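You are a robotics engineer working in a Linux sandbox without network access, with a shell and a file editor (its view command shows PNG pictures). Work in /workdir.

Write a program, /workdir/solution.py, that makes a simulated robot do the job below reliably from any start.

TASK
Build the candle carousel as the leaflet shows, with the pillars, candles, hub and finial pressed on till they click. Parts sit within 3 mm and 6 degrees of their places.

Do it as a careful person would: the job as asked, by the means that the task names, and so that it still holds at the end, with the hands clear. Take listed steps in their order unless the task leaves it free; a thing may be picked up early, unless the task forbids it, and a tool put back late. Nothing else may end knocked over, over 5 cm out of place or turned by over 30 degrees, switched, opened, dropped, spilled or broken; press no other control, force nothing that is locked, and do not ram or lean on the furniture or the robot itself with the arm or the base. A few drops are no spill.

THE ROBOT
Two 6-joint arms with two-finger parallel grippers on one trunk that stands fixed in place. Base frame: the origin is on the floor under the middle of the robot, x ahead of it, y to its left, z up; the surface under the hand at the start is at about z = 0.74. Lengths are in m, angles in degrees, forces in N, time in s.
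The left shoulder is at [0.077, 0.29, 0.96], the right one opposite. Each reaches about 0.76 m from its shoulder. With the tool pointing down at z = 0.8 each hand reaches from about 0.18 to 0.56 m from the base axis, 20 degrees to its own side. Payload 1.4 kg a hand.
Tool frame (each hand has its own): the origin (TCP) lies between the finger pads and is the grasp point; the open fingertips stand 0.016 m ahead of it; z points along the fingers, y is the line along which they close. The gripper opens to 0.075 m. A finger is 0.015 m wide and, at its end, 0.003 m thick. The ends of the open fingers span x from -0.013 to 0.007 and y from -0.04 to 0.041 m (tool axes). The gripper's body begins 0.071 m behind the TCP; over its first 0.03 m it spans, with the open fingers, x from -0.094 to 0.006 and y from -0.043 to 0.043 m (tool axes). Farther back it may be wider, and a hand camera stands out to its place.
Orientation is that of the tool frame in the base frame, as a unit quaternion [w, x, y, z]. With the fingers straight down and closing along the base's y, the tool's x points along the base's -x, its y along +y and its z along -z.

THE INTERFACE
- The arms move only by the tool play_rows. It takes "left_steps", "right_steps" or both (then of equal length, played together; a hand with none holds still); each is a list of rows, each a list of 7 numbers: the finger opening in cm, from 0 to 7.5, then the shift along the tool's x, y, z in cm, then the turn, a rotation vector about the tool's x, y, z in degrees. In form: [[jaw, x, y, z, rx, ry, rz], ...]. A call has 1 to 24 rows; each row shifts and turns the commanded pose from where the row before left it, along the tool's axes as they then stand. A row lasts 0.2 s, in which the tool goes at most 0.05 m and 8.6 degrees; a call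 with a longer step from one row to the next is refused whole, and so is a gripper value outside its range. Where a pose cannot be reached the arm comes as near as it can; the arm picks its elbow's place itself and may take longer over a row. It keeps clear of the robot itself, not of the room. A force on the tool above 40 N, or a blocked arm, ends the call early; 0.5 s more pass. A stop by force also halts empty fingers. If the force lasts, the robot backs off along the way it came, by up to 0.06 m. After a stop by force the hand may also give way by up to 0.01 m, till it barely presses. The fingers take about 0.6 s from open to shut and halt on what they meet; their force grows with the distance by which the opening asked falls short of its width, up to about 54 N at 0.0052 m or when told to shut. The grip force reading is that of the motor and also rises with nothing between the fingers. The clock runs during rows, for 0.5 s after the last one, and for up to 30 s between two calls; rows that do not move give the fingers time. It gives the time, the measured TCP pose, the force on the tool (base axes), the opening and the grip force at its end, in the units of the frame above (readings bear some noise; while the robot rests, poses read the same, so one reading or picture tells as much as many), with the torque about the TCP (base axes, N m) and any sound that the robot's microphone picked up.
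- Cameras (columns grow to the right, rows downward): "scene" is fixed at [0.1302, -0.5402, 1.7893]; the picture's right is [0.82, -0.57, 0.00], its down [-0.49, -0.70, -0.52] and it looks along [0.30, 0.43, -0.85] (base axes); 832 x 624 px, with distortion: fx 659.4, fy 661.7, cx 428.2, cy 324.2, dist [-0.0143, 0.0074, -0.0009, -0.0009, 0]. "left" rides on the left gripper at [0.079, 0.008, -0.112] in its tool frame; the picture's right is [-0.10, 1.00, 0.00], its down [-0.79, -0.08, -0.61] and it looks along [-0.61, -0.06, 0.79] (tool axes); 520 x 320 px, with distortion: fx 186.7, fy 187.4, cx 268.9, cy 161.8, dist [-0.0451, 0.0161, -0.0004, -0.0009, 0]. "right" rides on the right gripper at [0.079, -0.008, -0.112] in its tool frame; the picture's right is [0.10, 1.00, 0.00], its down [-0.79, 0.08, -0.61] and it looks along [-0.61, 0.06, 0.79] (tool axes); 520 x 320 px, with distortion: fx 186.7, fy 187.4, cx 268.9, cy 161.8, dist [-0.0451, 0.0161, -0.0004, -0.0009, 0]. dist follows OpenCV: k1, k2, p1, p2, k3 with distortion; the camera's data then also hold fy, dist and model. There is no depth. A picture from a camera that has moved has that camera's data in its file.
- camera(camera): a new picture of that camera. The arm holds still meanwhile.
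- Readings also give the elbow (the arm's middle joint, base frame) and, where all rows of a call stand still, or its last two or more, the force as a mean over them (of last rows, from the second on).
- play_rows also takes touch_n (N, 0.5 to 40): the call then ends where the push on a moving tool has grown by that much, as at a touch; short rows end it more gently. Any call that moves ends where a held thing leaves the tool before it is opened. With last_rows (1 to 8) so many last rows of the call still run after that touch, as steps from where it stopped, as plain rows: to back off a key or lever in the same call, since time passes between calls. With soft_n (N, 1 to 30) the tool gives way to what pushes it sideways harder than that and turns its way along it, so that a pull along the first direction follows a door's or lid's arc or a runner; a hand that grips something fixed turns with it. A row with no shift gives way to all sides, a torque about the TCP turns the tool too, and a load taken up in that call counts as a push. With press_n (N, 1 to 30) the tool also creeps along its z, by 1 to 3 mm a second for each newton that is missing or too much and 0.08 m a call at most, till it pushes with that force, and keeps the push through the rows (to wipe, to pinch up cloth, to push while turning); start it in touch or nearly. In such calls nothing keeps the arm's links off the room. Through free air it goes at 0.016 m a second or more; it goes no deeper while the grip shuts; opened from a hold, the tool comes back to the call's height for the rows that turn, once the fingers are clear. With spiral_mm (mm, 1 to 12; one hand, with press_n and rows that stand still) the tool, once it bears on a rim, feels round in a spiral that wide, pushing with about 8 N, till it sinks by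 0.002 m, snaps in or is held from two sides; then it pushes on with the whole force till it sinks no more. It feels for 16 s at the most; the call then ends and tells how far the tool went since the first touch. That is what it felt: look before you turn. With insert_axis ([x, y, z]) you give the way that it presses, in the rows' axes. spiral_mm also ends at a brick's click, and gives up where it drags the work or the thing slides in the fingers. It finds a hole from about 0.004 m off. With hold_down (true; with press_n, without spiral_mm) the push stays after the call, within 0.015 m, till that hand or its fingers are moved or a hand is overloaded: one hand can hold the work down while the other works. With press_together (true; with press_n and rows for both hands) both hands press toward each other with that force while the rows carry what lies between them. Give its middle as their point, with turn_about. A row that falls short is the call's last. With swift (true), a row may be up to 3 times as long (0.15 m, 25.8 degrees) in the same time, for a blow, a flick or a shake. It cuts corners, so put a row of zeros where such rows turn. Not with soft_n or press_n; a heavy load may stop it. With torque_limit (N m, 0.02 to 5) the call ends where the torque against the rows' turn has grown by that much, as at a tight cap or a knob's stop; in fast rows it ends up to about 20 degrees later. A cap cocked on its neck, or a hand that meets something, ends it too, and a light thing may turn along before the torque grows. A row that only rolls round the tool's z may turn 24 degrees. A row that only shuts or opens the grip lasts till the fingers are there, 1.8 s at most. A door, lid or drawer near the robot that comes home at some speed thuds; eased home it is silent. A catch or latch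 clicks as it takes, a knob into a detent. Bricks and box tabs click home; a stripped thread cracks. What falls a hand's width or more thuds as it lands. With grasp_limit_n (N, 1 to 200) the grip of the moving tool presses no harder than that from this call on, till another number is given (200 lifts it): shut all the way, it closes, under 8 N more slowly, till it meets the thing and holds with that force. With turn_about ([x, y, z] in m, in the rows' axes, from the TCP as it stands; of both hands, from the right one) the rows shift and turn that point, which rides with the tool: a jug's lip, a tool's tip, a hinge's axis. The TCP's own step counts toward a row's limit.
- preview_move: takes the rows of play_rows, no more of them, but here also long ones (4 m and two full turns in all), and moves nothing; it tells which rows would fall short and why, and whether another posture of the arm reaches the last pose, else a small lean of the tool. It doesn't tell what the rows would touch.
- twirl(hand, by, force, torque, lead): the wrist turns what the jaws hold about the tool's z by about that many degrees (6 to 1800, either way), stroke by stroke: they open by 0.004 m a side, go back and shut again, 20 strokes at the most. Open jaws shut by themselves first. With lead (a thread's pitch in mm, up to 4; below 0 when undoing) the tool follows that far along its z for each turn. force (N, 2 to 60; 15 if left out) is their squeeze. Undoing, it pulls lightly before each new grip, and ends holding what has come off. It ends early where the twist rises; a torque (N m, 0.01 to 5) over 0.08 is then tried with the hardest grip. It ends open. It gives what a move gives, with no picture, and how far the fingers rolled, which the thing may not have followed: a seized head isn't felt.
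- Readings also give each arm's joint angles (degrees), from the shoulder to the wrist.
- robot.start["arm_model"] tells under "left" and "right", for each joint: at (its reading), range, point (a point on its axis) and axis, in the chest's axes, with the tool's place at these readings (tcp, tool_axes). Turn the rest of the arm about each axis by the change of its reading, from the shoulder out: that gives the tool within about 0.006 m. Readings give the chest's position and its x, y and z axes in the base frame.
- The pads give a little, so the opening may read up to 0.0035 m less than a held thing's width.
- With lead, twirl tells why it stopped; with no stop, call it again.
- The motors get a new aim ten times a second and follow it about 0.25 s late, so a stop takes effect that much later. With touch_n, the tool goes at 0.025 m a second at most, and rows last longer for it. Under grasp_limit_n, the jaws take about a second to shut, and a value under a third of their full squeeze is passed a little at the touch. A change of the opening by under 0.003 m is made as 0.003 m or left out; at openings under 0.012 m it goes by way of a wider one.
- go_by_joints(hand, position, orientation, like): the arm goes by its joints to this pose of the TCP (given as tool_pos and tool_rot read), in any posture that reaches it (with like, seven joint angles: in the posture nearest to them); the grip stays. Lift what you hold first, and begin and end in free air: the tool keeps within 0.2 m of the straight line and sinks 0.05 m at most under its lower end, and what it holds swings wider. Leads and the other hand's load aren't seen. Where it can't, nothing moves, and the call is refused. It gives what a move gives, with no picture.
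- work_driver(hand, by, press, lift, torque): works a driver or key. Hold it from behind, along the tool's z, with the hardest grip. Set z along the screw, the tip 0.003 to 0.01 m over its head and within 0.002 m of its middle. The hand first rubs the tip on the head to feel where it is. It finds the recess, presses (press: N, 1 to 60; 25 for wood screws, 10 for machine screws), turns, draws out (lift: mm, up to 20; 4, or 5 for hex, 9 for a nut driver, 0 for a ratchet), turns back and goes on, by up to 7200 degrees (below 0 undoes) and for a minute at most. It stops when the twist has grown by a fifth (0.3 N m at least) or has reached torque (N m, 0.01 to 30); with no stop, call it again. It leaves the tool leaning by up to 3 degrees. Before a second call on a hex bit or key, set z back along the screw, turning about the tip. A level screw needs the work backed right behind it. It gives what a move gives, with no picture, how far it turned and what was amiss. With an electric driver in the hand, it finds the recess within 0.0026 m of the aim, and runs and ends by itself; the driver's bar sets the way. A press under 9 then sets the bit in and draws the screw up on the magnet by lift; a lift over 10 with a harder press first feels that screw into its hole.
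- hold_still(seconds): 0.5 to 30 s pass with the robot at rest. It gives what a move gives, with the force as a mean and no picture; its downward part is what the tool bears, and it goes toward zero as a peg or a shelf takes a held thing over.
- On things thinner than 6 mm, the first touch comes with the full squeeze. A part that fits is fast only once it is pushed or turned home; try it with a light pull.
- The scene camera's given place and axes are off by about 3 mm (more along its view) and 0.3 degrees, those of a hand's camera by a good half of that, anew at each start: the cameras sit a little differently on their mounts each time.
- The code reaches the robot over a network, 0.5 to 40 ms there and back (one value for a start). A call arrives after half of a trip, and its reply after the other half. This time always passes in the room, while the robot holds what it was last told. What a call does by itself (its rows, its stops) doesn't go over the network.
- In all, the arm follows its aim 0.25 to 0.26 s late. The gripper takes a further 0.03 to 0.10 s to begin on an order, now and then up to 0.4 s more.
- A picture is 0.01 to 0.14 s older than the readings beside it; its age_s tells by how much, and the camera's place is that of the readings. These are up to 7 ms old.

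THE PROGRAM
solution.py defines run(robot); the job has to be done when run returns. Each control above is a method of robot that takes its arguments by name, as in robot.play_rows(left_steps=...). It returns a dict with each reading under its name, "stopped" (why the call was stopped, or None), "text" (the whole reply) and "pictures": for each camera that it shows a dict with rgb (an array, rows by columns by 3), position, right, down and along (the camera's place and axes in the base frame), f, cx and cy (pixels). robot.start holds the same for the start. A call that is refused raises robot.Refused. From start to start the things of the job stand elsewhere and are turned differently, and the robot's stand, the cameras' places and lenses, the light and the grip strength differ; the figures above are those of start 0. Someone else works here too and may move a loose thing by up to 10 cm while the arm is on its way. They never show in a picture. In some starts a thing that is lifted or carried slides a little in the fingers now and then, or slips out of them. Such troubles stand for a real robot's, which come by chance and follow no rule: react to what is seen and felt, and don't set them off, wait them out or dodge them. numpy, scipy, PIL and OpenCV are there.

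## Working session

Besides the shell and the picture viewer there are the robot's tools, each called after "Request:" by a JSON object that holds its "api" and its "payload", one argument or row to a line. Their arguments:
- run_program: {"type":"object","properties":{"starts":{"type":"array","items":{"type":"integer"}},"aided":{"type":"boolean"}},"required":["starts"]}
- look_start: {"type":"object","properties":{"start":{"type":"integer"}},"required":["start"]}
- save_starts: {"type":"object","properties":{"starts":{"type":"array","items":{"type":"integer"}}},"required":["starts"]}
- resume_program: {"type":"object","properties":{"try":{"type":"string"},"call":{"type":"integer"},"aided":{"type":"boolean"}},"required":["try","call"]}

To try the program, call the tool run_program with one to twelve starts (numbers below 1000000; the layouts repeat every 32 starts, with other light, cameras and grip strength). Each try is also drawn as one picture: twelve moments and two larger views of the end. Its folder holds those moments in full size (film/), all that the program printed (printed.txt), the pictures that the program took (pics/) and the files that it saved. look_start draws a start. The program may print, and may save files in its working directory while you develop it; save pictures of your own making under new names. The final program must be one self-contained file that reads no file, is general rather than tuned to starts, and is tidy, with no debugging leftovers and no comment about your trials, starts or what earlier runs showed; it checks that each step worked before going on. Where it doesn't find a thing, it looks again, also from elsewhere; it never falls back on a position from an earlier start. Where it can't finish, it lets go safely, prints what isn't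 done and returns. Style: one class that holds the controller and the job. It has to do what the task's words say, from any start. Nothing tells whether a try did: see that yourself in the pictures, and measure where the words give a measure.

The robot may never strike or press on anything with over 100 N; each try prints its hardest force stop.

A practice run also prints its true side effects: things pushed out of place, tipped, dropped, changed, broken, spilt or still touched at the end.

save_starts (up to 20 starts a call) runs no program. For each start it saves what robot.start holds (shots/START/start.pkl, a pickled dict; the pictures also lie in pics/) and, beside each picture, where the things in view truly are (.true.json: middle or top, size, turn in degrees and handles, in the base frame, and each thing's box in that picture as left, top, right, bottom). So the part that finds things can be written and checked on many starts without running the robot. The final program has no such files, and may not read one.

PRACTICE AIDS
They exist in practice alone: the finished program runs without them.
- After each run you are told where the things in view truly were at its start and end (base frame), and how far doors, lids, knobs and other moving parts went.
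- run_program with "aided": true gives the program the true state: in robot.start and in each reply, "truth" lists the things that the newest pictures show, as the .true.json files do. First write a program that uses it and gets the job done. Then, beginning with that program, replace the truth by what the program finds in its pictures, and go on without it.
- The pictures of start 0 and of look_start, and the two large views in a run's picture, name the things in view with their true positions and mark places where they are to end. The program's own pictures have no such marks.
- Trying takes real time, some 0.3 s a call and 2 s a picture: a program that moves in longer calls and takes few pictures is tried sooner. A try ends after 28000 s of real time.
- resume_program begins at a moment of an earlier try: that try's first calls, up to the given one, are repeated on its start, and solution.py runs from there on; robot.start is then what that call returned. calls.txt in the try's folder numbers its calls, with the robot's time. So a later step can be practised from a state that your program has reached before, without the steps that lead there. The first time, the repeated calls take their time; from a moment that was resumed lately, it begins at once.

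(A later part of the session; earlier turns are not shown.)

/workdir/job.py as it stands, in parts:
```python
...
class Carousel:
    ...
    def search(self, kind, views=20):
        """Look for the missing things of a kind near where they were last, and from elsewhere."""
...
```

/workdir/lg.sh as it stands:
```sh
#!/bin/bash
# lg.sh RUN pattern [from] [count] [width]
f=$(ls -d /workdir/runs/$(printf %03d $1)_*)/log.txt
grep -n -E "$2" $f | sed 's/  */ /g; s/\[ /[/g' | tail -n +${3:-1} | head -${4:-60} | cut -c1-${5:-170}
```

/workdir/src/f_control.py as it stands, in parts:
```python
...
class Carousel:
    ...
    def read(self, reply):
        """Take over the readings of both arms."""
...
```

```bash
cd /workdir; ./lg.sh 39 'CHECKPOINT|MOVE|TROUB|POKE|DRAG|REPR|RELEASED|heard|down' 1 110 230
```

```text
40:[60] CHECKPOINT c23 call 23 real 46 robot 20
45:[60] MOVE turntable left cost 0.6 from [349.6 -342.3 740.3] to base [502.5 92.7 745.5] grip [0. 0. 100.] [0.9 0. -0.3] 
57:[94] down 11 -1.1,0.0,0.8/0 -0.4,-0.4,-2.7/0 0.1,0.2,-6.4/0 0.0,0.5,-11.6/0 -0.1,-0.4,-17.4/0 0.1,-0.8,-20.9/0 1.1,-1.2,-21.1/0 1.0,-1.4,-21.6/1 1.3,-0.5,-22.0/2 1.5,-1.1,-22.5/3
61:[97] RELEASED turntable 0.87/344 [0.1 -0. -1.6] tilt 0.1
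64:[97] CHECKPOINT c53 call 53 real 72 robot 38
68:[97] MOVE tree right cost 1.8 from [484.8 -129.5 739.6] to turntable [484.2 64.4 767.6] grip [0. 0. 37.] [0.8 0. -0.6] 
83:[146] down 24 -0.2,0.1,2.9/0 -0.2,0.8,0.7/0 -0.1,1.5,0.0/0 0.5,0.8,0.0/0 -0.8,-0.2,-1.9/1 -0.1,-0.3,-3.6/1 0.2,-1.0,-5.6/0 -0.4,0.5,-8.3/0 -0.1,1.2,-8.3/0 0.5,0.8,-8.0/1 -0.4,-0.5,-9.3/2 0.0,0.1,-8.8/1 -0.2,-0.4,-9.6/2 -0.0,0.1
86:[150] RELEASED tree 0.81/77 [-0. -0. 1.2] tilt 0.2
88:[150] CHECKPOINT c95 call 95 real 107 robot 62
92:[150] MOVE tree left cost 0.8 from [271.8 -4.2 740.2] to turntable [486.6 122.8 768.1] grip [0. 0. 37.] [0.8 0. -0.6] 
104:[191] down 18 -1.8,0.4,3.3/0 -0.9,0.4,-0.2/0 0.7,-0.6,-2.9/0 1.1,-0.4,-5.1/0 1.6,-0.3,-7.6/0 1.7,-0.6,-7.8/0 1.4,0.2,-9.2/1 1.7,0.3,-9.0/1 1.8,0.5,-9.2/2 1.8,0.8,-9.5/3 1.4,0.6,-10.2/4 2.2,0.4,-9.4/2 1.9,0.5,-10.0/3 2.4,-0.1,-
107:[195] RELEASED tree 0.85/82 [0.1 -0. 1.2] tilt 0.5
109:[195] CHECKPOINT c130 call 130 real 139 robot 87
113:[195] POKE tree 45 cost 0.6
118:[213] CHECKPOINT c138 call 138 real 154 robot 96
124:[213] MOVE tree left cost 1.2 from [299.3 -54.8 739.9] to turntable [531.7 110.6 767.3] grip [0. 0. 37.] [-0.2 0. -1. ] 
138:[253] down 20 -0.1,-0.9,2.0/0 0.5,-0.9,0.1/0 1.8,-2.1,-0.5/0 0.4,-0.3,-4.1/1 1.5,-1.0,-7.4/1 1.6,-1.3,-8.1/0 1.7,-1.2,-7.8/0 1.7,-1.2,-8.4/1 1.9,-1.3,-7.9/1 1.9,-1.1,-8.5/2 2.0,-1.2,-8.2/1 1.9,-1.1,-8.5/2 1.6,-0.7,-9.4/3 2.0,-
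141:[256] RELEASED tree 0.56/77 [0.1 0.1 0.6] tilt 0.8
143:[256] CHECKPOINT c175 call 175 real 187 robot 122
147:[256] MOVE pillar right cost 0.7 from [424.3 -200.9 749.3] to base [576.3 90. 746.5] grip [0. 0. 85.] [0.9 0. -0.5] 
159:[300] down 22 -0.6,0.4,0.8/0 0.6,0.7,-0.3/0 0.5,0.8,-0.3/0 -0.9,2.2,-1.4/1 -0.2,2.5,-0.3/1 0.7,0.6,-1.4/2 1.5,0.0,-1.3/1 0.7,0.3,-1.8/2 -0.2,-1.0,-8.7/3 0.3,-0.3,-8.7/2 1.1,-1.4,-8.8/3 0.3,-0.6,-9.4/4 1.1,-1.2,-8.5/2 -0.1,0.1,
162:[307] play r 17 {'pressing': True} at [575.4 89.5 831. ] w 15.7 heard: snap
165:[310] RELEASED pillar 0.83/211 [0.1 -0. -0.8] tilt 0.1
171:[310] CHECKPOINT c216 call 216 real 236 robot 162
176:[310] MOVE pillar left cost 0.5 from [427.5 -96.9 749. ] to base [468.7 157.3 747.6] grip [0. 0. 85.] [0.8 0. -0.6] 
188:[355] down 18 0.8,-0.8,3.1/0 2.7,-0.4,3.3/0 1.1,-0.9,2.2/0 1.8,-0.6,0.8/0 2.0,-1.0,-0.4/0 1.4,-0.5,-1.4/0 1.9,-0.3,-2.4/0 2.0,-0.4,-2.5/0 1.2,-1.6,-3.1/1 1.5,-1.0,-2.8/1 -0.1,-1.4,-6.7/2 1.2,-1.1,-9.5/1 1.3,-1.2,-9.7/0 1.3,-1.
192:[367] play l 21 {'pressing': True} at [468.6 156.2 830.3] w 15.7 heard: snap
195:[369] RELEASED pillar 0.74/216 [-0. -0. -1.2] tilt 0.0
198:[369] CHECKPOINT c257 call 257 real 279 robot 200
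203:[369] MOVE pillar left cost 0.5 from [424.9 -147.7 749.2] to base [464.5 31. 747.7] grip [0. 0. 85.] [0.9 0. -0.5] 
215:[397] down 15 -0.7,0.5,2.6/0 1.4,-0.7,1.9/0 0.8,-0.6,-1.1/0 2.1,-0.0,-2.1/0 2.1,-0.9,-3.4/0 2.5,-0.5,-5.0/0 2.3,-0.7,-7.5/0 2.6,-0.8,-9.2/0 2.5,-1.3,-9.2/0 1.6,-2.2,-9.8/1 1.8,-1.4,-10.2/2 2.3,-0.2,-10.6/3
218:[404] play l 17 {'pressing': True} at [465.4 32. 832.2] w 15.7 heard: snap
221:[406] RELEASED pillar 0.79/214 [0. -0. -1.] tilt 0.0
224:[406] CHECKPOINT c289 call 289 real 311 robot 227
228:[406] MOVE candle left cost 0.7 from [368.4 -197.5 746.3] to base [556.2 176.2 758.3] grip [0. 0. 45.] [0.6 0. -0.8] 
241:[438] down 14 -0.0,-0.6,2.6/0 0.3,0.2,0.3/0 0.5,0.4,-1.5/0 0.6,0.3,-4.0/0 0.1,-0.3,-6.6/0 0.3,0.2,-10.6/0 0.7,-0.2,-11.4/0 0.7,-0.5,-11.3/0 0.4,-0.6,-11.8/1 -0.0,-1.8,-12.0/2 0.2,-0.5,-12.0/3
245:[450] play l 21 {'pressing': True} at [553.9 177.1 804.1] w 12.6 heard: snap
248:[452] RELEASED candle 0.75/65 [-0. -0. -0.1] tilt 0.1
250:[452] CHECKPOINT c326 call 326 real 343 robot 255
253:[452] MOVE candle right cost 0.6 from [368.2 -92.4 745.9] to base [549.6 5.7 759. ] grip [0. 0. 45.] [0.8 0. -0.6] 
267:[496] down 23 0.1,0.8,2.7/0 0.0,-0.2,1.5/0 0.3,-0.2,0.8/0 -0.5,0.9,-0.7/0 0.7,0.5,-0.6/0 0.5,0.2,-2.1/1 0.6,0.5,-1.6/1 -0.1,0.5,-2.4/2 0.1,1.2,-2.5/1 -0.9,1.3,-5.0/2 -0.4,0.7,-9.2/1 0.0,0.6,-11.1/0 0.8,0.7,-10.7/0 -0.1,1.1,-11
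271:[508] play r 21 {'pressing': True} at [546.6 5.4 804.4] w 12.6 heard: snap
274:[510] RELEASED candle 0.84/68 [0. -0. 1.3] tilt 0.1
278:[510] CHECKPOINT c371 call 371 real 386 robot 291
284:[510] MOVE candle left cost 0.6 from [367.8 -144.7 746.1] to base [405.7 96.6 759.6] grip [0. 0. 45.] [0.6 0. -0.8] 
298:[552] down 15 -0.5,-0.0,1.0/0 1.2,0.0,-1.4/0 1.3,-0.1,-1.7/0 1.3,0.3,-2.3/1 0.7,0.3,-3.0/2 0.7,-0.0,-2.8/1 -0.8,0.1,-8.1/2 0.3,0.2,-11.2/1 0.2,-1.2,-11.3/1 0.3,0.3,-11.5/2 -0.1,-0.6,-11.9/3 -0.5,-0.7,-12.2/4
302:[564] play l 21 {'pressing': True} at [402.9 99.8 802.8] w 12.8 heard: snap
305:[566] RELEASED candle 0.76/65 [-0. -0. -0.3] tilt 0.1
307:[566] CHECKPOINT c411 call 411 real 424 robot 323
311:[566] MOVE yoke right cost 4.4 from [618.5 -359.7 739.8] to base [504.9 93. 888. ] grip [0. 0. 19.] [0.7 0.2 -0.6] 
323:[597] down 9 -0.5,-2.6,2.8/0 -0.3,-0.2,0.6/0 -0.6,-0.3,-4.1/0 0.3,0.0,-7.6/0 -0.4,-0.3,-13.0/0
326:[605] play r 1 at [500.1 88.3 912. ] w 26.8 heard: pop, pop, pop
327:[622] down 27 -0.1,0.5,1.1/0 -0.2,0.0,-1.1/0 0.5,0.3,-5.1/0 0.5,0.4,-9.3/0 0.9,0.8,-9.9/0 1.0,0.7,-9.9/0 1.0,1.2,-10.4/1 2.0,1.1,-11.0/2 2.6,1.6,-10.3/1 2.6,1.9,-11.0/2 3.9,2.4,-10.9/1 3.9,1.9,-10.8/2 3.3,1.8,-11.4/3 3.1,2.8,-
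330:[626] RELEASED yoke 0.72/361 [0.2 0.2 -0.9] tilt 0.2
332:[626] CHECKPOINT c468 call 468 real 474 robot 368
334:[626] REPRESS pillar inf 3 6
335:[626] REPRESS pillar 2.98161500589464 3 6
342:[645] play l 12 {'pressing': True} at [471.2 158.6 834.7] w 15.7 heard: snap
345:[647] RELEASED pillar 0.75/67 [0. 0. -1.] tilt 0.0
346:[647] REPRESS pillar 2.7783076322671145 4 6
354:[671] play l 17 {'pressing': True} at [462.6 26.5 834.8] w 15.7 heard: snap
357:[673] RELEASED pillar 0.89/57 [-0. 0. -0.9] tilt 0.0
358:[673] REPRESS candle 0.6285639555390649 5 6
376:[720] RELEASED candle 0.91/63 [0. -0.1 0.8] tilt 0.1
378:[720] REPRESS candle 0.5817908842756558 5 6
410:[770] RELEASED candle 0.72/66 [-0. -0. -0.2] tilt 0.0
412:[770] REPRESS candle 0.7221411256295639 5 6
443:[813] RELEASED candle 0.78/70 [-0. -0. 0.1] tilt 0.0
445:[813] CHECKPOINT c551 call 551 real 612 robot 493
447:[813] REPRESS pillar inf 5 6
448:[813] REPRESS pillar 2.8118664021187136 5 6
479:[858] RELEASED pillar 0.80/66 [0. 0. -0.9] tilt 0.0
480:[858] REPRESS pillar 2.658130297024904 5 6
505:[903] RELEASED pillar 0.84/55 [-0. -0. -0.7] tilt 0.0
506:[903] REPRESS candle 0.6305295020522667 5 6
538:[953] RELEASED candle 0.90/64 [0. -0. 1.] tilt 0.1
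540:[953] REPRESS candle 0.5818199724245539 5 6
570:[1003] RELEASED candle 0.76/67 [-0. -0. -0.1] tilt 0.0
572:[1003] REPRESS candle 0.726144894988374 5 6
601:[1045] RELEASED candle 0.81/70 [-0. -0. 0.9] tilt 0.1
603:[1045] CHECKPOINT c645 call 645 real 786 robot 649
605:[1045] REPRESS pillar inf 5 6
606:[1045] REPRESS pillar 2.7927499847633785 5 6
616:[1059] play l 1 at [470. 156.9 834.4] w 15.7 heard: pop | stops so far: 2
623:[1071] play l 21 {'pressing': True} at [469.8 157.2 834.1] w 15.7 heard: snap | stops so far: 2
628:[1073] RELEASED pillar 0.82/72 [-0. 0. -1.] tilt 0.0
629:[1073] REPRESS pillar 2.7051657974569725 5 6
639:[1090] play l 1 at [461.6 25.4 835.5] w 15.7 heard: pop | stops so far: 2
642:[1093] play l 12 {'pressing': True} at [461.5 25.9 835.5] w 15.5 heard: snap | stops so far: 2
647:[1096] RELEASED pillar 0.89/53 [0. -0. -0.9] tilt 0.0
648:[1096] REPRESS candle 0.6279005047907229 5 6
682:[1147] RELEASED candle 0.94/63 [0. -0.1 0.8] tilt 0.1
684:[1147] REPRESS candle 0.5817977243136397 5 6
716:[1196] RELEASED candle 0.70/65 [-0. -0. -0.3] tilt 0.1
718:[1196] REPRESS candle 0.7298411264206562 5 6
750:[1240] RELEASED candle 0.81/68 [-0. -0. 0.1] tilt 0.0
753:[1240] CHECKPOINT c734 call 734 real 923 robot 769
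755:[1240] REPRESS pillar inf 5 6
756:[1240] REPRESS pillar 2.7743128058826345 5 6
775:[1270] play l 23 {'pressing': True} at [468.7 157.4 835.6] w 15.7 heard: pop | stops so far: 3
777:[1275] play l 23 {'pressing': True} at [469.4 158.6 835. ] w 15.7 heard: snap | stops so far: 3
784:[1283] RELEASED pillar 0.78/66 [0.1 -0. -0.9] tilt 0.0
785:[1283] REPRESS pillar 2.6605571997012634 5 6
793:[1298] play l 1 at [460.6 25.5 834.2] w 15.5 heard: pop | stops so far: 3
796:[1301] play l 12 {'pressing': True} at [460.5 25.6 834.4] w 15.5 heard: snap | stops so far: 3
801:[1304] RELEASED pillar 0.84/57 [-0. 0. -0.8] tilt 0.0
802:[1304] REPRESS candle 0.6268403000975324 5 6
833:[1352] RELEASED candle 0.91/64 [0. -0.1 0.7] tilt 0.1
835:[1352] REPRESS candle 0.5818221809253179 5 6
868:[1402] RELEASED candle 0.76/66 [-0. -0. -0.] tilt 0.0
```

```bash
cd /workdir; cat src/e_body.py; cat show.py; cat t_mock.py
```

```text
from d2_detect import *
# ---------------------------------------------------------------- the robot's body and its clearance

# Sections of a finger in mm: z, the range of x, and how far its faces lie outside the jaw's gap.
FINGER = np.array([(16, -6.3, 3.8, 0, 3.3), (-5, -22.4, 3, 0, 7.3), (-53.5, -76, 7.8, 4.9, 21), (-72, -90, 8, 5, 23)])
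TRUNK = make_shape([cone for y in (-300, 300) for cone in lathe([(866, 55), (990, 55)], DARK, (60, y))],
                   [box(-100, 166, -430, 430, 700, 866, DARK)], 100)
FAR = 0.04      # a clearance that counts as free


def finger_shape(sign):
    rings = [[(x0, sign * inner, z), (x1, sign * inner, z), (x1, sign * outer, z), (x0, sign * outer, z)]
             for z, x0, x1, inner, outer in FINGER]
    return make_shape([], [(np.array(b + a), DARK) for a, b in zip(rings, rings[1:])], 2)


def finger_balls():
    """Balls (x, y, z, radius) that fill the finger on the +y side of a shut gripper."""
    balls = []
    for z in (14.3, 10, 5, -1, -8, -17, -28, -42, -60):
        x0, x1, inner, outer = (np.interp(-z, -FINGER[:, 0], column) for column in FINGER.T[1:])
        radius = (outer - inner) / 2
        count = round((x1 - x0) / (2 * radius + 3)) + 1
        balls += [(x, inner + radius, z, radius) for x in np.linspace(x0 + radius, x1 - radius, count)]
    return np.array(balls) * MM


FINGER_SHAPES = [finger_shape(1), finger_shape(-1)]
PALM_SHAPE = make_shape([], [box(-94, 6, -43, 43, -100, -64, DARK)], 4)
FINGER_BALLS = finger_balls()
HAND_BALLS = np.array([(x, y, -83, 20) for x in (-82, -57, -32, -8) for y in (-32, 0, 32)]
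                      + [(-44, 0, z, 36) for z in (-115, -145, -175)]
                      + [(x, 0, -122, 14) for x in (0, 20, 40, 60)] + [(85, 0, -120, 27)]) * MM


def hand_balls(opening):
    finger = FINGER_BALLS + [0, opening / 2, 0, 0]
    return np.vstack([finger, finger * [1, -1, 1, 1], HAND_BALLS])


def load_balls(load):
    """Balls on the edges of a held thing, in tool axes."""
    points = outline_points(load.shape, X)[0]
    points = points[np.unique((points / (7 * MM)).round(), axis=0, return_index=True)[1]]
    return np.c_[apply(load.local, points), np.full(len(points), 2 * MM)]


def body_balls(arm, q, balls):
    """Centres (posture by ball) and radii of the balls that ride on the tool and of those on the links."""
    points, axes, T = linkage(arm, q)
    shoulder, elbow, knuckle, centre = (points[:, k] for k in (1, 2, 3, 4))
    links = [(elbow + share * (shoulder - elbow), 55) for share in (0, 0.3)]
    links += [(knuckle + share * (elbow - knuckle), 50) for share in (0, 0.25, 0.5, 0.75)]
    motor = -0.055 * SIDE[arm.name] * axes[:, 4]
    links += [(centre + motor, 42), ((centre + knuckle) / 2 + motor, 42)]
    riding = balls[:, :3] @ T[:, :3, :3].transpose(0, 2, 1) + T[:, None, :3, 3]
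    return (np.concatenate([riding, np.stack([p for p, _ in links], 1)], 1),
            np.r_[balls[:, 3], [r * MM for _, r in links]])


def distance(shape, points):
    """How far points in its own frame lie outside a shape (an underestimate near sharp corners)."""
    best = np.full(len(points), np.inf)
    radial = {}
    for x, y, z0, z1, r0, r1, material in shape.cones:
        if material != HOLE:
            if (x, y) not in radial:
                radial[x, y] = np.hypot(points[:, 0] - x, points[:, 1] - y)
            level = np.clip(points[:, 2], z0, z1)
            out, over = radial[x, y] - r0 - (r1 - r0) * (level - z0) / (z1 - z0), np.abs(points[:, 2] - level)
            best = np.minimum(best, np.where(over > 0, np.hypot(np.maximum(out, 0), over), np.maximum(out, level - z1)))
    for planes in shape.planes[shape.hull_material != HOLE]:
        best = np.minimum(best, (points @ planes[:, :3].T + planes[:, 3]).max(1))
    return best


def clearance(centres, radii, solids):
    """For each posture, the least gap (up to FAR) between its balls and the table or the (shape, pose) pairs."""
    gaps = np.minimum(centres[..., 2] - TABLE_Z - radii, FAR)
    flat, radii = centres.reshape(-1, 3), np.broadcast_to(radii, gaps.shape).ravel()
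    gaps, xs = gaps.ravel(), np.ascontiguousarray(flat.T)
    for shape, T in solids:
        outline = apply(T, shape.edge_points)
        low, high = outline.min(0) - FAR, outline.max(0) + FAR
        near = np.flatnonzero((xs[2] - radii < high[2]) & (np.abs(2 * xs[1] - low[1] - high[1])
                                                          < high[1] - low[1] + 2 * radii))
        near = near[np.abs(2 * xs[0, near] - low[0] - high[0]) < high[0] - low[0] + 2 * radii[near]]
        if len(near):
            gaps[near] = np.minimum(gaps[near], distance(shape, apply(inv(T), flat[near])) - radii[near])
    return gaps.reshape(centres.shape[:2]).min(1)


PARKED = np.array([-55, -5, 75, 65, 90, 0]) * DEG
BULK = np.array([(0, 0, -10, 50), (-45, 0, -65, 75), (-44, 0, -150, 45), (85, 0, -120, 35)]) * MM


def stride_for(room):
    return np.clip(0.008 + 0.9 * room, 0.01, 0.042)


def posture_path(arm, corners):
    """Postures along straight lines in joint space, and a length in which the tool's turn counts too."""
    q = np.vstack([corners[0]] + [np.linspace(a, b, math.ceil(np.abs((b - a) * LEVERS).sum() / 0.025) + 2)[1:]
                                  for a, b in zip(corners, corners[1:])])
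    T = linkage(arm, q)[2]
    turns = np.linalg.norm(np.diff(T[:, :3, :3], axis=0), axis=(1, 2)) / math.sqrt(2)
    steps = np.maximum(np.linalg.norm(np.diff(T[:, :3, 3], axis=0), axis=1), 0.3 * turns)
    return q, np.r_[0, np.cumsum(np.maximum(steps, 0.2 * np.abs(np.diff(q, axis=0)).max(1)) + 1e-6)]


LEVERS = np.array([0.5, 0.4, 0.35, 0.2, 0.15, 0.1])


def via_postures(arm, start, goal):
    """Batches of ever more roundabout choices of postures to pass between two poses."""
    def within_reach(*tools):
        q, slack = joints_for(arm, np.array(tools))
        return [list(q)] if slack.min() > 3 * DEG else []

    def lifted(T, height, back):
        return raised(T, height) @ pose(-back * Z)

    plans = [[]]
    for top in (0, 0.87, 0.95, 1.02):
        for back in (0, 0.06):
            plans += within_reach(*(lifted(T, max(0.03, top - T[2, 3] - back), back) for T in (start, goal)))
    yield plans
    rng, ends = np.random.default_rng(0), joints_for(arm, np.array([start, goal]))[0]
    for _ in range(5):
        plans = []
        for _ in range(40):
            out, back = (within_reach(lifted(T, *rng.uniform(0, (0.16, 0.1)))) for T in (start, goal))
            middle = ends[0] + rng.random(6) * (ends[1] - ends[0]) + rng.normal(0, 12 * DEG, 6)
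            middle[1:3] += rng.random() * (PARKED[1:3] - middle[1:3])
            middle = np.clip(middle, JOINT_RANGE[:, 0] + 8 * DEG, JOINT_RANGE[:, 1] - 8 * DEG)
            plans.append(sum(out, []) + [middle] + sum(back, []))
        yield plans
"""show.py run cols scale n[:kind[:width]] ... -> v/m.png (suffix r on n = raw)"""
from dev import *
import glob
run=glob.glob(f'/workdir/runs/{int(sys.argv[1]):03d}_*')[0]; cols=int(sys.argv[2]); sc=float(sys.argv[3]); ims=[]
for a in sys.argv[4:]:
    a=a.split(':'); raw=a[0].endswith('r'); v,th,d=load_look(f'{run}/looks/{int(a[0].rstrip("r")):03d}.pkl'); crop=None
    if len(a)>1:
        if a[1]=='tcp': p=min((H[:3,3] for H in d['hands']),key=lambda p:np.linalg.norm(project(v,p)-v.K[:2,2])+1000*np.linalg.norm(p-v.T[:3,3]))
        elif a[1] in 'LR': p=d['hands']['LR'.index(a[1])][:3,3]
        else:
            k=a[1].rstrip('0123456789'); t=[t for t in th if t.kind==k][int(a[1][len(k):] or 0)]; p=apply(t.T,t.shape.centre)
        crop=(*project(v,p),int(a[2]) if len(a)>2 else 120)
    im=draw(v,th,sc,crop,only=[] if raw else None); cv2.putText(im,a[0],(3,14),0,.5,(255,255,255)); ims.append(im)
tile(ims,cols)
"""dry run of the job on a known world with blind looks"""
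from t_plan import *
s,rng=world(int(sys.argv[1])); s.survey=lambda:None; s.review=lambda v:None
for a in s.arms: a.hand.error[:]=0; s.park(a)
import job
def align(v): v.cache['found']=[]; return v
s.align=align; s.checkpoint=lambda n:None; job.PAD_GIVE=0
r=s.robot.r; old=r.play_rows
def play(**k):
    o=old(**k)
    for a in s.arms:
        if a.jaw==0: o[a.name+'_opening']=r.w
    return o
r.play_rows=play; r.w=0; g=s.grasp
def grasp(m): r.w=m.grip.width; return g(m)
s.grasp=grasp; pr=s.press
def press(*a): s.clicks+=1; pr(*a)
s.press=press; s.find_spin=lambda *a:None
s.run(); print(r.calls,r.r['t']); os.system("grep 'MOVE\\|TROUB\\|POKE\\|DRAG\\|REPR' log.txt | cut -c1-150")
```

```bash
cd /workdir; sed -n '885,960p' runs/039_start0/log.txt | sed 's/  */ /g; s/\[ /[/g' | cut -c1-220; ls -ld --time-style=full-iso runs/0{26,27,28,29,30,31,32,33,34,35,36,37,38,39}* | awk '{print $7,$9}'
```

```text
[1414] shut 12.6 13.8 [-0.3 -0.2 -1.9]
[1414] home [-0.4 -0.3 -0. ] [-0.1 0.1 0. ]
[1417] play l 12 {'pressing': True} at [553.1 176.1 803.2] w 12.6 stops so far: 4
[1417] push 8 [-0. 0.2 -0.4] -1
[1421] play l 17 {'pressing': True} at [553.3 176.2 803.5] w 12.6 stops so far: 4
[1421] push 12 [0.2 0.3 -0.1] -1
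[1426] play l 21 {'pressing': True} at [553.1 175.9 803.4] w 12.6 stops so far: 4
[1426] push 16 [-0.1 -0.1 -0.2] -1
[1431] play l 23 {'pressing': True} at [553.3 175.7 803.4] w 12.6 stops so far: 4
[1431] push 20 [0.2 -0.2 -0.2] -1
[1436] play l 23 {'pressing': True} at [553.2 176.4 802.9] w 12.6 stops so far: 4
[1436] push 24 [0. 0.5 -0.7] -1
[1441] play l 23 {'pressing': True} at [552.9 175.9 803.1] w 12.6 stops so far: 4
[1441] push 28 [-0.3 -0.1 -0.5] -1
[1442] play l 1 at [551.3 177. 801.4] w 26.6 stops so far: 4
[1443] play l 4 at [537.5 191.8 829.9] w 26.6 stops so far: 4
[1443] LOOK 151 left moved [-0.1 -1.5 -0.5 -0. -0.1 -0.2] 1.04s 
[1443] RELEASED candle 0.79/68 [-0. -0. -0.3] tilt 0.0

[1443] CHECKPOINT c818 call 818 real 1077 robot 907
[1443] STEP hub
[1443] LOOK 152 scene moved [-0. -0.1 0. 0. 0. 0. ] 0.64s pill 0.54/54 pill 0.51/54 vane 0.49/18
[1443] DOUBT vane 0.49/18 0.04 1.00 [690.5 535.8 750.4]
[1443] MOVE hub left cost 0.6 from [298.8 82.9 739.9] to turntable [503.2 91. 930.4] grip [0. 0. 20.] [0.6 0. -0.8] 
[1451] play l 19 at [288.6 115.1 794.7] w 69.8 heard: pop | stops so far: 4
[1451] LOOK 153 left moved [0.5 0.5 0. 0.1 -0. 0.2] 0.55s 
[1451] confirm hub 0.71/167 True [-0.1 0. -0. ] [-0.1 -0. -0. ]
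[1453] play l 6 at [293.7 90.5 762. ] w 69.8 stops so far: 4
[1453] LOOK 154 left moved [-0.1 0.5 -0.2 0. -0. 0.1] 0.48s leaf 0.13/40 hub 0.39/181
[1453] near 0.39/181
[1454] play l 1 at [298.2 88.2 763.4] w 69.8 stops so far: 4
[1455] play l 1 at [298.5 88.4 763.5] w 69.8 stops so far: 4
[1456] play l 1 at [295.8 89.4 762.5] w 69.8 stops so far: 4
[1456] play l 1 at [296.2 88.9 763.4] w 69.8 stops so far: 4
[1458] play l 1 at [297.1 88.6 763.7] w 54.7 stops so far: 4
[1458] shut 54.7 56.0 [0.1 -0.3 -0.2]
[1459] play l 5 at [293.5 91.5 796.6] w 54.7 stops so far: 4
[1459] LOOK 155 left moved [-0.1 -0.5 -0.1 0. -0. 0. ] 0.49s hub 0.45/151
[1459] load 0.45/151
[1459] SLID? 0.58 [4.7 -0.1 -1.3] [0. 14.8 -0.2]
[1464] play l 13 at [496.4 93.3 988.5] w 54.7 stops so far: 4
[1464] LOOK 156 left moved [-0.4 -0.6 1.6 0. 0.1 -0.2] 0.49s tree 0.52/16 hub 0.90/149
[1464] load 0.90/149
[1466] play l 3 at [497.9 93.3 973.9] w 54.7 stops so far: 4
[1466] LOOK 157 left moved [-0.3 0.1 0.1 -0. 0. 0. ] 0.39s hub 0.84/157
[1466] load 0.84/157
[1467] play l 1 at [498.6 93.7 969.1] w 54.7 stops so far: 4
[1468] play l 1 at [498.6 94.4 964. ] w 54.7 stops so far: 4
[1468] play l 1 at [498.8 94.5 960.4] w 54.7 stops so far: 4
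[1469] play l 1 at [498.7 94.5 956. ] w 54.7 stops so far: 4
[1470] play l 1 at [501. 94.3 955.4] w 54.7 stops so far: 4
[1471] play l 2 at [501.6 93.1 955.3] w 54.7 stops so far: 4
[1472] play l 2 at [500.5 93.4 954.6] w 54.7 stops so far: 4
[1472] play l 1 at [500.8 92.2 955.2] w 54.7 stops so far: 4
[1473] play l 1 at [500.9 93.3 954.9] w 54.7 stops so far: 4
[1474] play l 2 at [500.1 93.9 954.5] w 54.7 stops so far: 4
[1474] down 11 -0.2,0.9,-1.5/0 0.1,0.9,-5.1/0 0.1,0.9,-9.4/0 2.6,0.6,-10.0/0 3.3,-0.8,-10.0/1 2.0,-0.5,-10.8/2 2.4,-1.6,-10.2/1 2.5,-0.5,-10.5/2 1.6,0.1,-11.0/3
[1474] home [1.6 0.2 1. ] [-0.4 -0.1 -0. ]
[1477] play l 12 {'pressing': True} at [500.2 92.5 955.4] w 54.7 stops so far: 4
[1477] push 8 [0.1 -1.2 0.9] -1
[1481] play l 17 {'pressing': True} at [500.7 92.7 955.1] w 54.7 stops so far: 4
[1481] push 12 [0.6 -1. 0.6] -1
[1486] play l 21 {'pressing': True} at [500.2 94. 955.5] w 54.7 stops so far: 4
[1486] push 16 [0.1 0.3 1. ] -1
[1491] play l 23 {'pressing': True} at [498.8 93.6 954.2] w 54.7 heard: snap | stops so far: 4
[1491] push 20 [-1.3 -0.1 -0.3] 0
[1492] play l 1 at [497.8 93.9 952.3] w 68.8 stops so far: 4
[1493] play l 4 at [476.2 104.1 979.3] w 68.8 stops so far: 4
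[1493] spin hub 0 [-37 -34 -32 -30 -27 -22 -21 -16 -11 -5 0 -4 -7 -9 -15 -19 -23 -31 -32 -35 -37]
[1493] LOOK 158 left moved [-0.1 -0.1 -0.2 0.1 0. -0. ] 0.54s turn 0.53/62
[1493] RELEASED hub 0.84/171 [-0. -0. 0.3] tilt 0.0

[1493] CHECKPOINT c851 call 851 real 1121 robot 945
[1493] STEP vane
[1493] LOOK 159 scene moved [0. -0.1 -0. 0. 0. 0. ] 0.60s 
[1493] MOVE vane left cost 1.9 from [485.8 381.3 763.6] to hub [520.6 82.3 959.7] grip [21. 0. 5.4] [0.6 0. -0.8] 
13:33:35.248615966 runs/026_start0
13:37:29.264605456 runs/027_start0
13:41:37.144594324 runs/028_start0
13:47:26.040578656 runs/029_start0
13:53:00.872563619 runs/030_start0
13:54:31.496559549 runs/031_start0
13:59:30.684546113 runs/032_start0
14:03:05.760536454 runs/033_start0
14:05:54.984528854 runs/034_start0
14:05:59.544528649 runs/034_start1
14:05:56.448528788 runs/034_start10
14:06:07.228528304 runs/034_start13
14:06:10.680528149 runs/034_start14
14:05:44.252529336 runs/034_start2
14:05:45.104529298 runs/034_start21
14:05:43.556529367 runs/034_start22
14:05:45.720529270 runs/034_start3
14:05:59.640528645 runs/034_start6
14:21:25.844487050 runs/035_start0
14:21:39.216486450 runs/035_start14
14:21:37.000486549 runs/035_start17
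14:21:27.308486985 runs/035_start21
14:21:38.608486477 runs/035_start22
14:21:27.916486957 runs/035_start3
14:21:27.644486969 runs/035_start5
14:23:08.756482429 runs/036_start0
14:26:24.616473633 runs/037_start21
14:30:27.036462746 runs/038_start14
14:30:19.672463077 runs/038_start22
14:30:23.424462908 runs/038_start3
14:30:23.116462922 runs/038_start5
15:54:48.188235455 runs/039_start0
```

```bash
cd /workdir; sed -n '960,1010p' runs/039_start0/log.txt | sed 's/  */ /g; s/\[ /[/g; s/stops so far: .//' | cut -c1-200; python3 show.py 39 3 3 160:vane0:150 161:tcp:150 162:tcp:150 2>&1 | tail -2; python3 - <<'E'
import json
d=json.load(open('/workdir/shots/0/pics/000_scene.true.json'))
for t in (d if isinstance(d,list) else d.get('things',d)): print(str(t)[:200])
E
```

```text
[1493] MOVE vane left cost 1.9 from [485.8 381.3 763.6] to hub [520.6 82.3 959.7] grip [21. 0. 5.4] [0.6 0. -0.8] 
[1498] play l 15 at [475.3 383.7 806.2] w 23.6 
[1498] LOOK 160 left moved [0.2 0.4 -0.1 -0.1 0.1 0. ] 0.63s leaf 0.54/301
[1498] DOUBT leaflet 0.54/301 0.10 0.13 [687.4 -12.4 743.2]
[1498] confirm vane 0.78/54 True [0.3 0.2 0.1] [-0. -0. -0.]
[1501] play l 5 at [499.1 382.3 775.1] w 23.6 
[1501] LOOK 161 left moved [0. 1.5 -0.1 -0. -0.1 0.2] 0.59s vane 0.40/40 leaf 0.54/289
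[1501] near 0.40/40
[1502] play l 1 at [500.2 381.7 774. ] w 23.6 
[1503] play l 1 at [500.6 381.5 773.9] w 9.0 
[1503] shut 9.0 9.8 [0.6 -0. -0.5]
[1505] play l 6 at [490.4 379.5 796.1] w 9.0 
[1505] LOOK 162 left moved [-0.6 -0.7 -1.3 0. 0.3 -0.1] 0.76s vane 0.06/18 vane 0.44/37 tray 0.03/276
[1505] load 0.44/37
[1505] SLID? 0.23 [5.8 1. -17. ] [1.2 31.5 -3.4]
[1510] play l 15 at [543.2 106.3 991.8] w 9.4 heard: pop | 
[1510] LOOK 163 left moved [0.7 0.6 -0.3 0.2 -0.2 0.3] 0.28s yoke 0.02/224 pill 0.00/39 hub 0.02/295 leaf 0.01/135 vane 0.30/30
[1510] load 0.30/30
[1510] SLID? 0.00 
[1511] play l 3 at [547.3 104. 986.1] w 9.2 
[1511] LOOK 164 left moved [0.2 -0. 0.1 -0.1 0. 0. ] 0.37s yoke 0.03/199 pill 0.00/31 hub 0.02/303 leaf 0.00/120 vane 0.30/32
[1511] load 0.30/32
[1511] SLID? 0.00 
[1514] play l 7 at [522.2 49.8 996.7] w 9.2 
[1515] play l 3 at [519. 61. 994.9] w 9.2 
[1516] play l 2 at [524.8 68.7 990.1] w 9.2 
[1517] play l 2 at [530.7 75. 986. ] w 9.2 
[1518] play l 1 at [533.1 74.2 984.5] w 9.2 
[1518] play l 1 at [534. 73.9 984.4] w 9.2 
[1519] play l 1 at [532.9 75.1 980.5] w 9.2 
[1520] play l 1 at [534.3 75.8 977.5] w 9.2 
[1521] play l 1 at [535.2 76.6 975.5] w 9.2 
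[1521] play l 1 at [535.4 76.4 974.3] w 9.2 
[1522] play l 1 at [535.5 76.3 974.2] w 9.2 
[1523] play l 1 at [536.2 78.1 971.7] w 9.2 
[1524] play l 1 at [537. 78.8 970.8] w 9.2 
[1524] play l 1 at [537.2 79.2 970.7] w 9.2 
[1525] play l 1 at [537.7 80. 969.3] w 9.2 
[1526] play l 1 at [538. 80.3 968.8] w 9.2 
[1527] play l 2 at [537.3 82.4 965.1] w 9.2 
[1527] down 18 -0.6,0.4,2.4/0 0.4,0.1,2.2/0 -0.9,1.4,-1.5/1 0.7,2.1,-4.6/1 1.6,2.9,-6.7/0 1.8,2.7,-7.9/0 1.9,2.6,-8.0/0 2.7,4.5,-10.5/1 3.7,5.3,-11.4/1 3.9,5.7,-11.6/0 4.4,6.5,-12.9/1 4.7,6.8,-13.5/1 
[1527] home [3.9 8. -5. ] [5.3 0.2 0.9]
[1528] play l 3 at [540.5 101.4 952.9] w 9.2 
[1529] play l 1 at [535.3 78.1 956.4] w 23.2 
[1530] play l 3 at [512.5 80. 987.7] w 23.2 
[1530] LOOK 165 left moved [0.3 0.7 0. 0.1 -0.1 0.2] 0.43s rack 0.06/47 yoke 0.07/267 base 0.00/26 bloc 0.50/90 hub 0.07/206 leaf 0.45/165 vane 0.18/22
[1530] RELEASED vane 0.18/22 [0.1 0. -17.3] tilt 0.1
[1530] DOUBT leaflet 0.45/165 0.22 0.36 [687.3 -12.6 743.3]
[1530] DOUBT base 0.00/26 0.00 0.01 [503.1 90.3 740.4]
[1530] DOUBT rack 0.06/47 0.00 0.02 [366.2 -144.9 740. ]
[1530] DOUBT block 0.50/90 0.23 0.52 [399.6 -321.1 740.4]
{'name': 'carousel base', 'centre': [0.504, 0.101, 0.756], 'size': [0.23, 0.23, 0.032], 'yaw': -93.0, 'tilt': 0, 'foot_top_z': [0.74, 0.772], 'box': [399, 236, 460, 332]}
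{'name': 'turntable', 'centre': [0.311, -0.35, 0.83], 'size': [0.104, 0.104, 0.197], 'yaw': -70.0, 'tilt': 25, 'foot_top_z': [0.716, 0.944], 'box': [434, 482, 501, 552]}
{'name': 'fir tree', 'centre': [0.485, -0.121, 0.771], 'size': [0.026, 0.026, 0.063], 'yaw': -172.0, 'tilt': 0, 'foot_top_z': [0.74, 0.803], 'box': [453, 357, 468, 379]}
{'name': 'fir tree', 'centre': [0.272, 0.006, 0.771], 'size': [0.026, 0.026, 0.063], 'yaw': 43.0, 'tilt': 0, 'foot_top_z': [0.74, 0.803], 'box': [312, 366, 328, 388]}
{'name': 'fir tree', 'centre': [0.299, -0.045, 0.771], 'size': [0.026, 0.026, 0.063], 'yaw': -175.0, 'tilt': 0, 'foot_top_z': [0.74, 0.803], 'box': [341, 380, 357, 401]}
{'name': 'three-armed yoke', 'centre': [0.622, -0.37, 0.752], 'size': [0.154, 0.137, 0.025], 'yaw': -167.0, 'tilt': 0, 'foot_top_z': [0.74, 0.765], 'box': [556, 385, 651, 469]}
{'name': 'vane', 'centre': [0.405, 0.566, 0.747], 'size': [0.113, 0.039, 0.031], 'yaw': 64.0, 'tilt': 31, 'foot_top_z': [0.716, 0.778], 'box': [235, 146, 255, 168]}
{'name': 'vane', 'centre': [0.381, 0.321, 0.752], 'size': [0.113, 0.039, 0.031], 'yaw': 61.0, 'tilt': 30, 'foot_top_z': [0.724, 0.78], 'box': [284, 247, 295, 263]}
{'name': 'vane', 'centre': [0.593, 0.293, 0.747], 'size': [0.113, 0.039, 0.031], 'yaw': 10.0, 'tilt': 31, 'foot_top_z': [0.716, 0.778], 'box': [380, 189, 390, 200]}
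{'name': 'vane', 'centre': [0.642, 0.541, 0.747], 'size': [0.113, 0.039, 0.031], 'yaw': -177.0, 'tilt': 31, 'foot_top_z': [0.716, 0.778], 'box': [343, 110, 366, 134]}
{'name': 'vane', 'centre': [0.54, 0.39, 0.767], 'size': [0.113, 0.039, 0.031], 'yaw': 0.0, 'tilt': 2, 'foot_top_z': [0.749, 0.784], 'box': [326, 159, 365, 185]}
{'name': 'vane', 'centre': [0.705, 0.375, 0.747], 'size': [0.113, 0.039, 0.031], 'yaw': -95.0, 'tilt': 31, 'foot_top_z': [0.716, 0.778], 'box': [391, 137, 428, 179]}
{'name': 'pillar', 'centre': [0.428, -0.088, 0.825], 'size': [0.017, 0.017, 0.15], 'yaw': -92.0, 'tilt': 0, 'foot_top_z': [0.75, 0.9], 'box': [418, 336, 429, 376]}
{'name': 'candle', 'centre': [0.373, -0.086, 0.783], 'size': [0.014, 0.014, 0.074], 'yaw': -92.0, 'tilt': 0, 'foot_top_z': [0.746, 0.82], 'box': [392, 369, 402, 391]}
{'name': 'pillar', 'centre': [0.426, -0.14, 0.825], 'size': [0.017, 0.017, 0.15], 'yaw': -92.0, 'tilt': 0, 'foot_top_z': [0.75, 0.9], 'box': [435, 353, 447, 399]}
{'name': 'candle', 'centre': [0.371, -0.138, 0.783], 'size': [0.014, 0.014, 0.074], 'yaw': -92.0, 'tilt': 0, 'foot_top_z': [0.746, 0.82], 'box': [408, 393, 417, 415]}
```

```bash
cd /workdir; python3 - <<'E'
import re,numpy as np
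L=open('runs/039_start0/log.txt').read().split('\n')
np.set_printoptions(precision=1,suppress=True)
def at(l): return np.array([float(x) for x in re.search(r'at \[([^\]]*)\]',l).group(1).split()])
for i,l in enumerate(L[:1100]):
    if ' shut ' in l and 'play' in L[i-1] and 'play' in L[i+1]: print(l[:40],at(L[i+1])-at(L[i-1]))
E
grep -n "SOCKETS" -A8 src/d2_detect.py | head -40; cat runs/039_start0/printed.txt | head; ls runs/039_start0 | head -20 | tr '\n' ' '
```

```text
[1458]    shut 54.7 56.0 [ 0.1 -0.3 -0.2 [-3.6  2.9 32.9]
[1503]    shut 9.0 9.8 [ 0.6 -0.  -0.5] [-10.2  -2.   22.2]
[1550]    shut 8.8 9.8 [5.6 0.2 4.4] [ -2.6 -10.9  25.6]
39:SOCKETS = {kind: [("rack", pose(np.array([x, y, z]) * MM)) for x in rows for y in RACK_COLUMNS]
40-           for kind, rows, z in (("pillar", (-55, 55), 10), ("tree", (-55, 55), 10.7), ("candle", (0,), 6))}
41:SOCKETS["turntable"] = [("block", pose(Z * 4.5 * MM))]
42:SOCKETS["vane"] = [("tray", pose(np.array([*at, 24.3]) * MM) @ spin(a)) for at in TRAY_HOLES for a in ALL_ROUND[::6]]
43-
44-
45-def sunflower(count):
46-    """Points spread evenly over a disc of radius 1."""
47-    steps = np.arange(count) + 0.5
48-    return np.sqrt(steps / count)[:, None] * np.c_[np.cos(2.4 * steps), np.sin(2.4 * steps)]
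49-
50-
--
58:    solids = [(shape, pose())] + [(SHAPES["candle"], at) for name, at in SOCKETS["candle"] if name == kind]
59-    for k, toward in enumerate(DIRECTIONS):
60-        eye = shape.centre + 5 * toward
61-        rays = unit(shape.radius * sunflower(1200) @ swing(Z, toward)[:, :2].T - 5 * toward)
62-        depth, owner, material, _ = cast(solids, eye, rays)
63-        hits.append(np.c_[eye + np.minimum(depth, 9)[:, None] * rays, material, np.full(len(rays), k)][owner >= 0])
64-    hits, area = np.vstack(hits), math.pi * shape.radius ** 2 / 1200
65-    cells = np.c_[hits[:, :3] / math.sqrt(len(hits) * area / len(DIRECTIONS) / 40), hits[:, 3]].round()
66-    _, first, cell = np.unique(cells @ [1, 1e2, 1e4, 1e6], return_index=True, return_inverse=True)
Not built in: 5 x vane, 1 x finial
real 2378s robot 2832s
c1004.ck c1010.ck c1016.ck c1022.ck c1028.ck c1034.ck c1040.ck c1046.ck c1052.ck c1058.ck c1064.ck c1070.ck c1076.ck c1082.ck c1088.ck c1094.ck c1100.ck c1106.ck c1112.ck c1118.ck 
```

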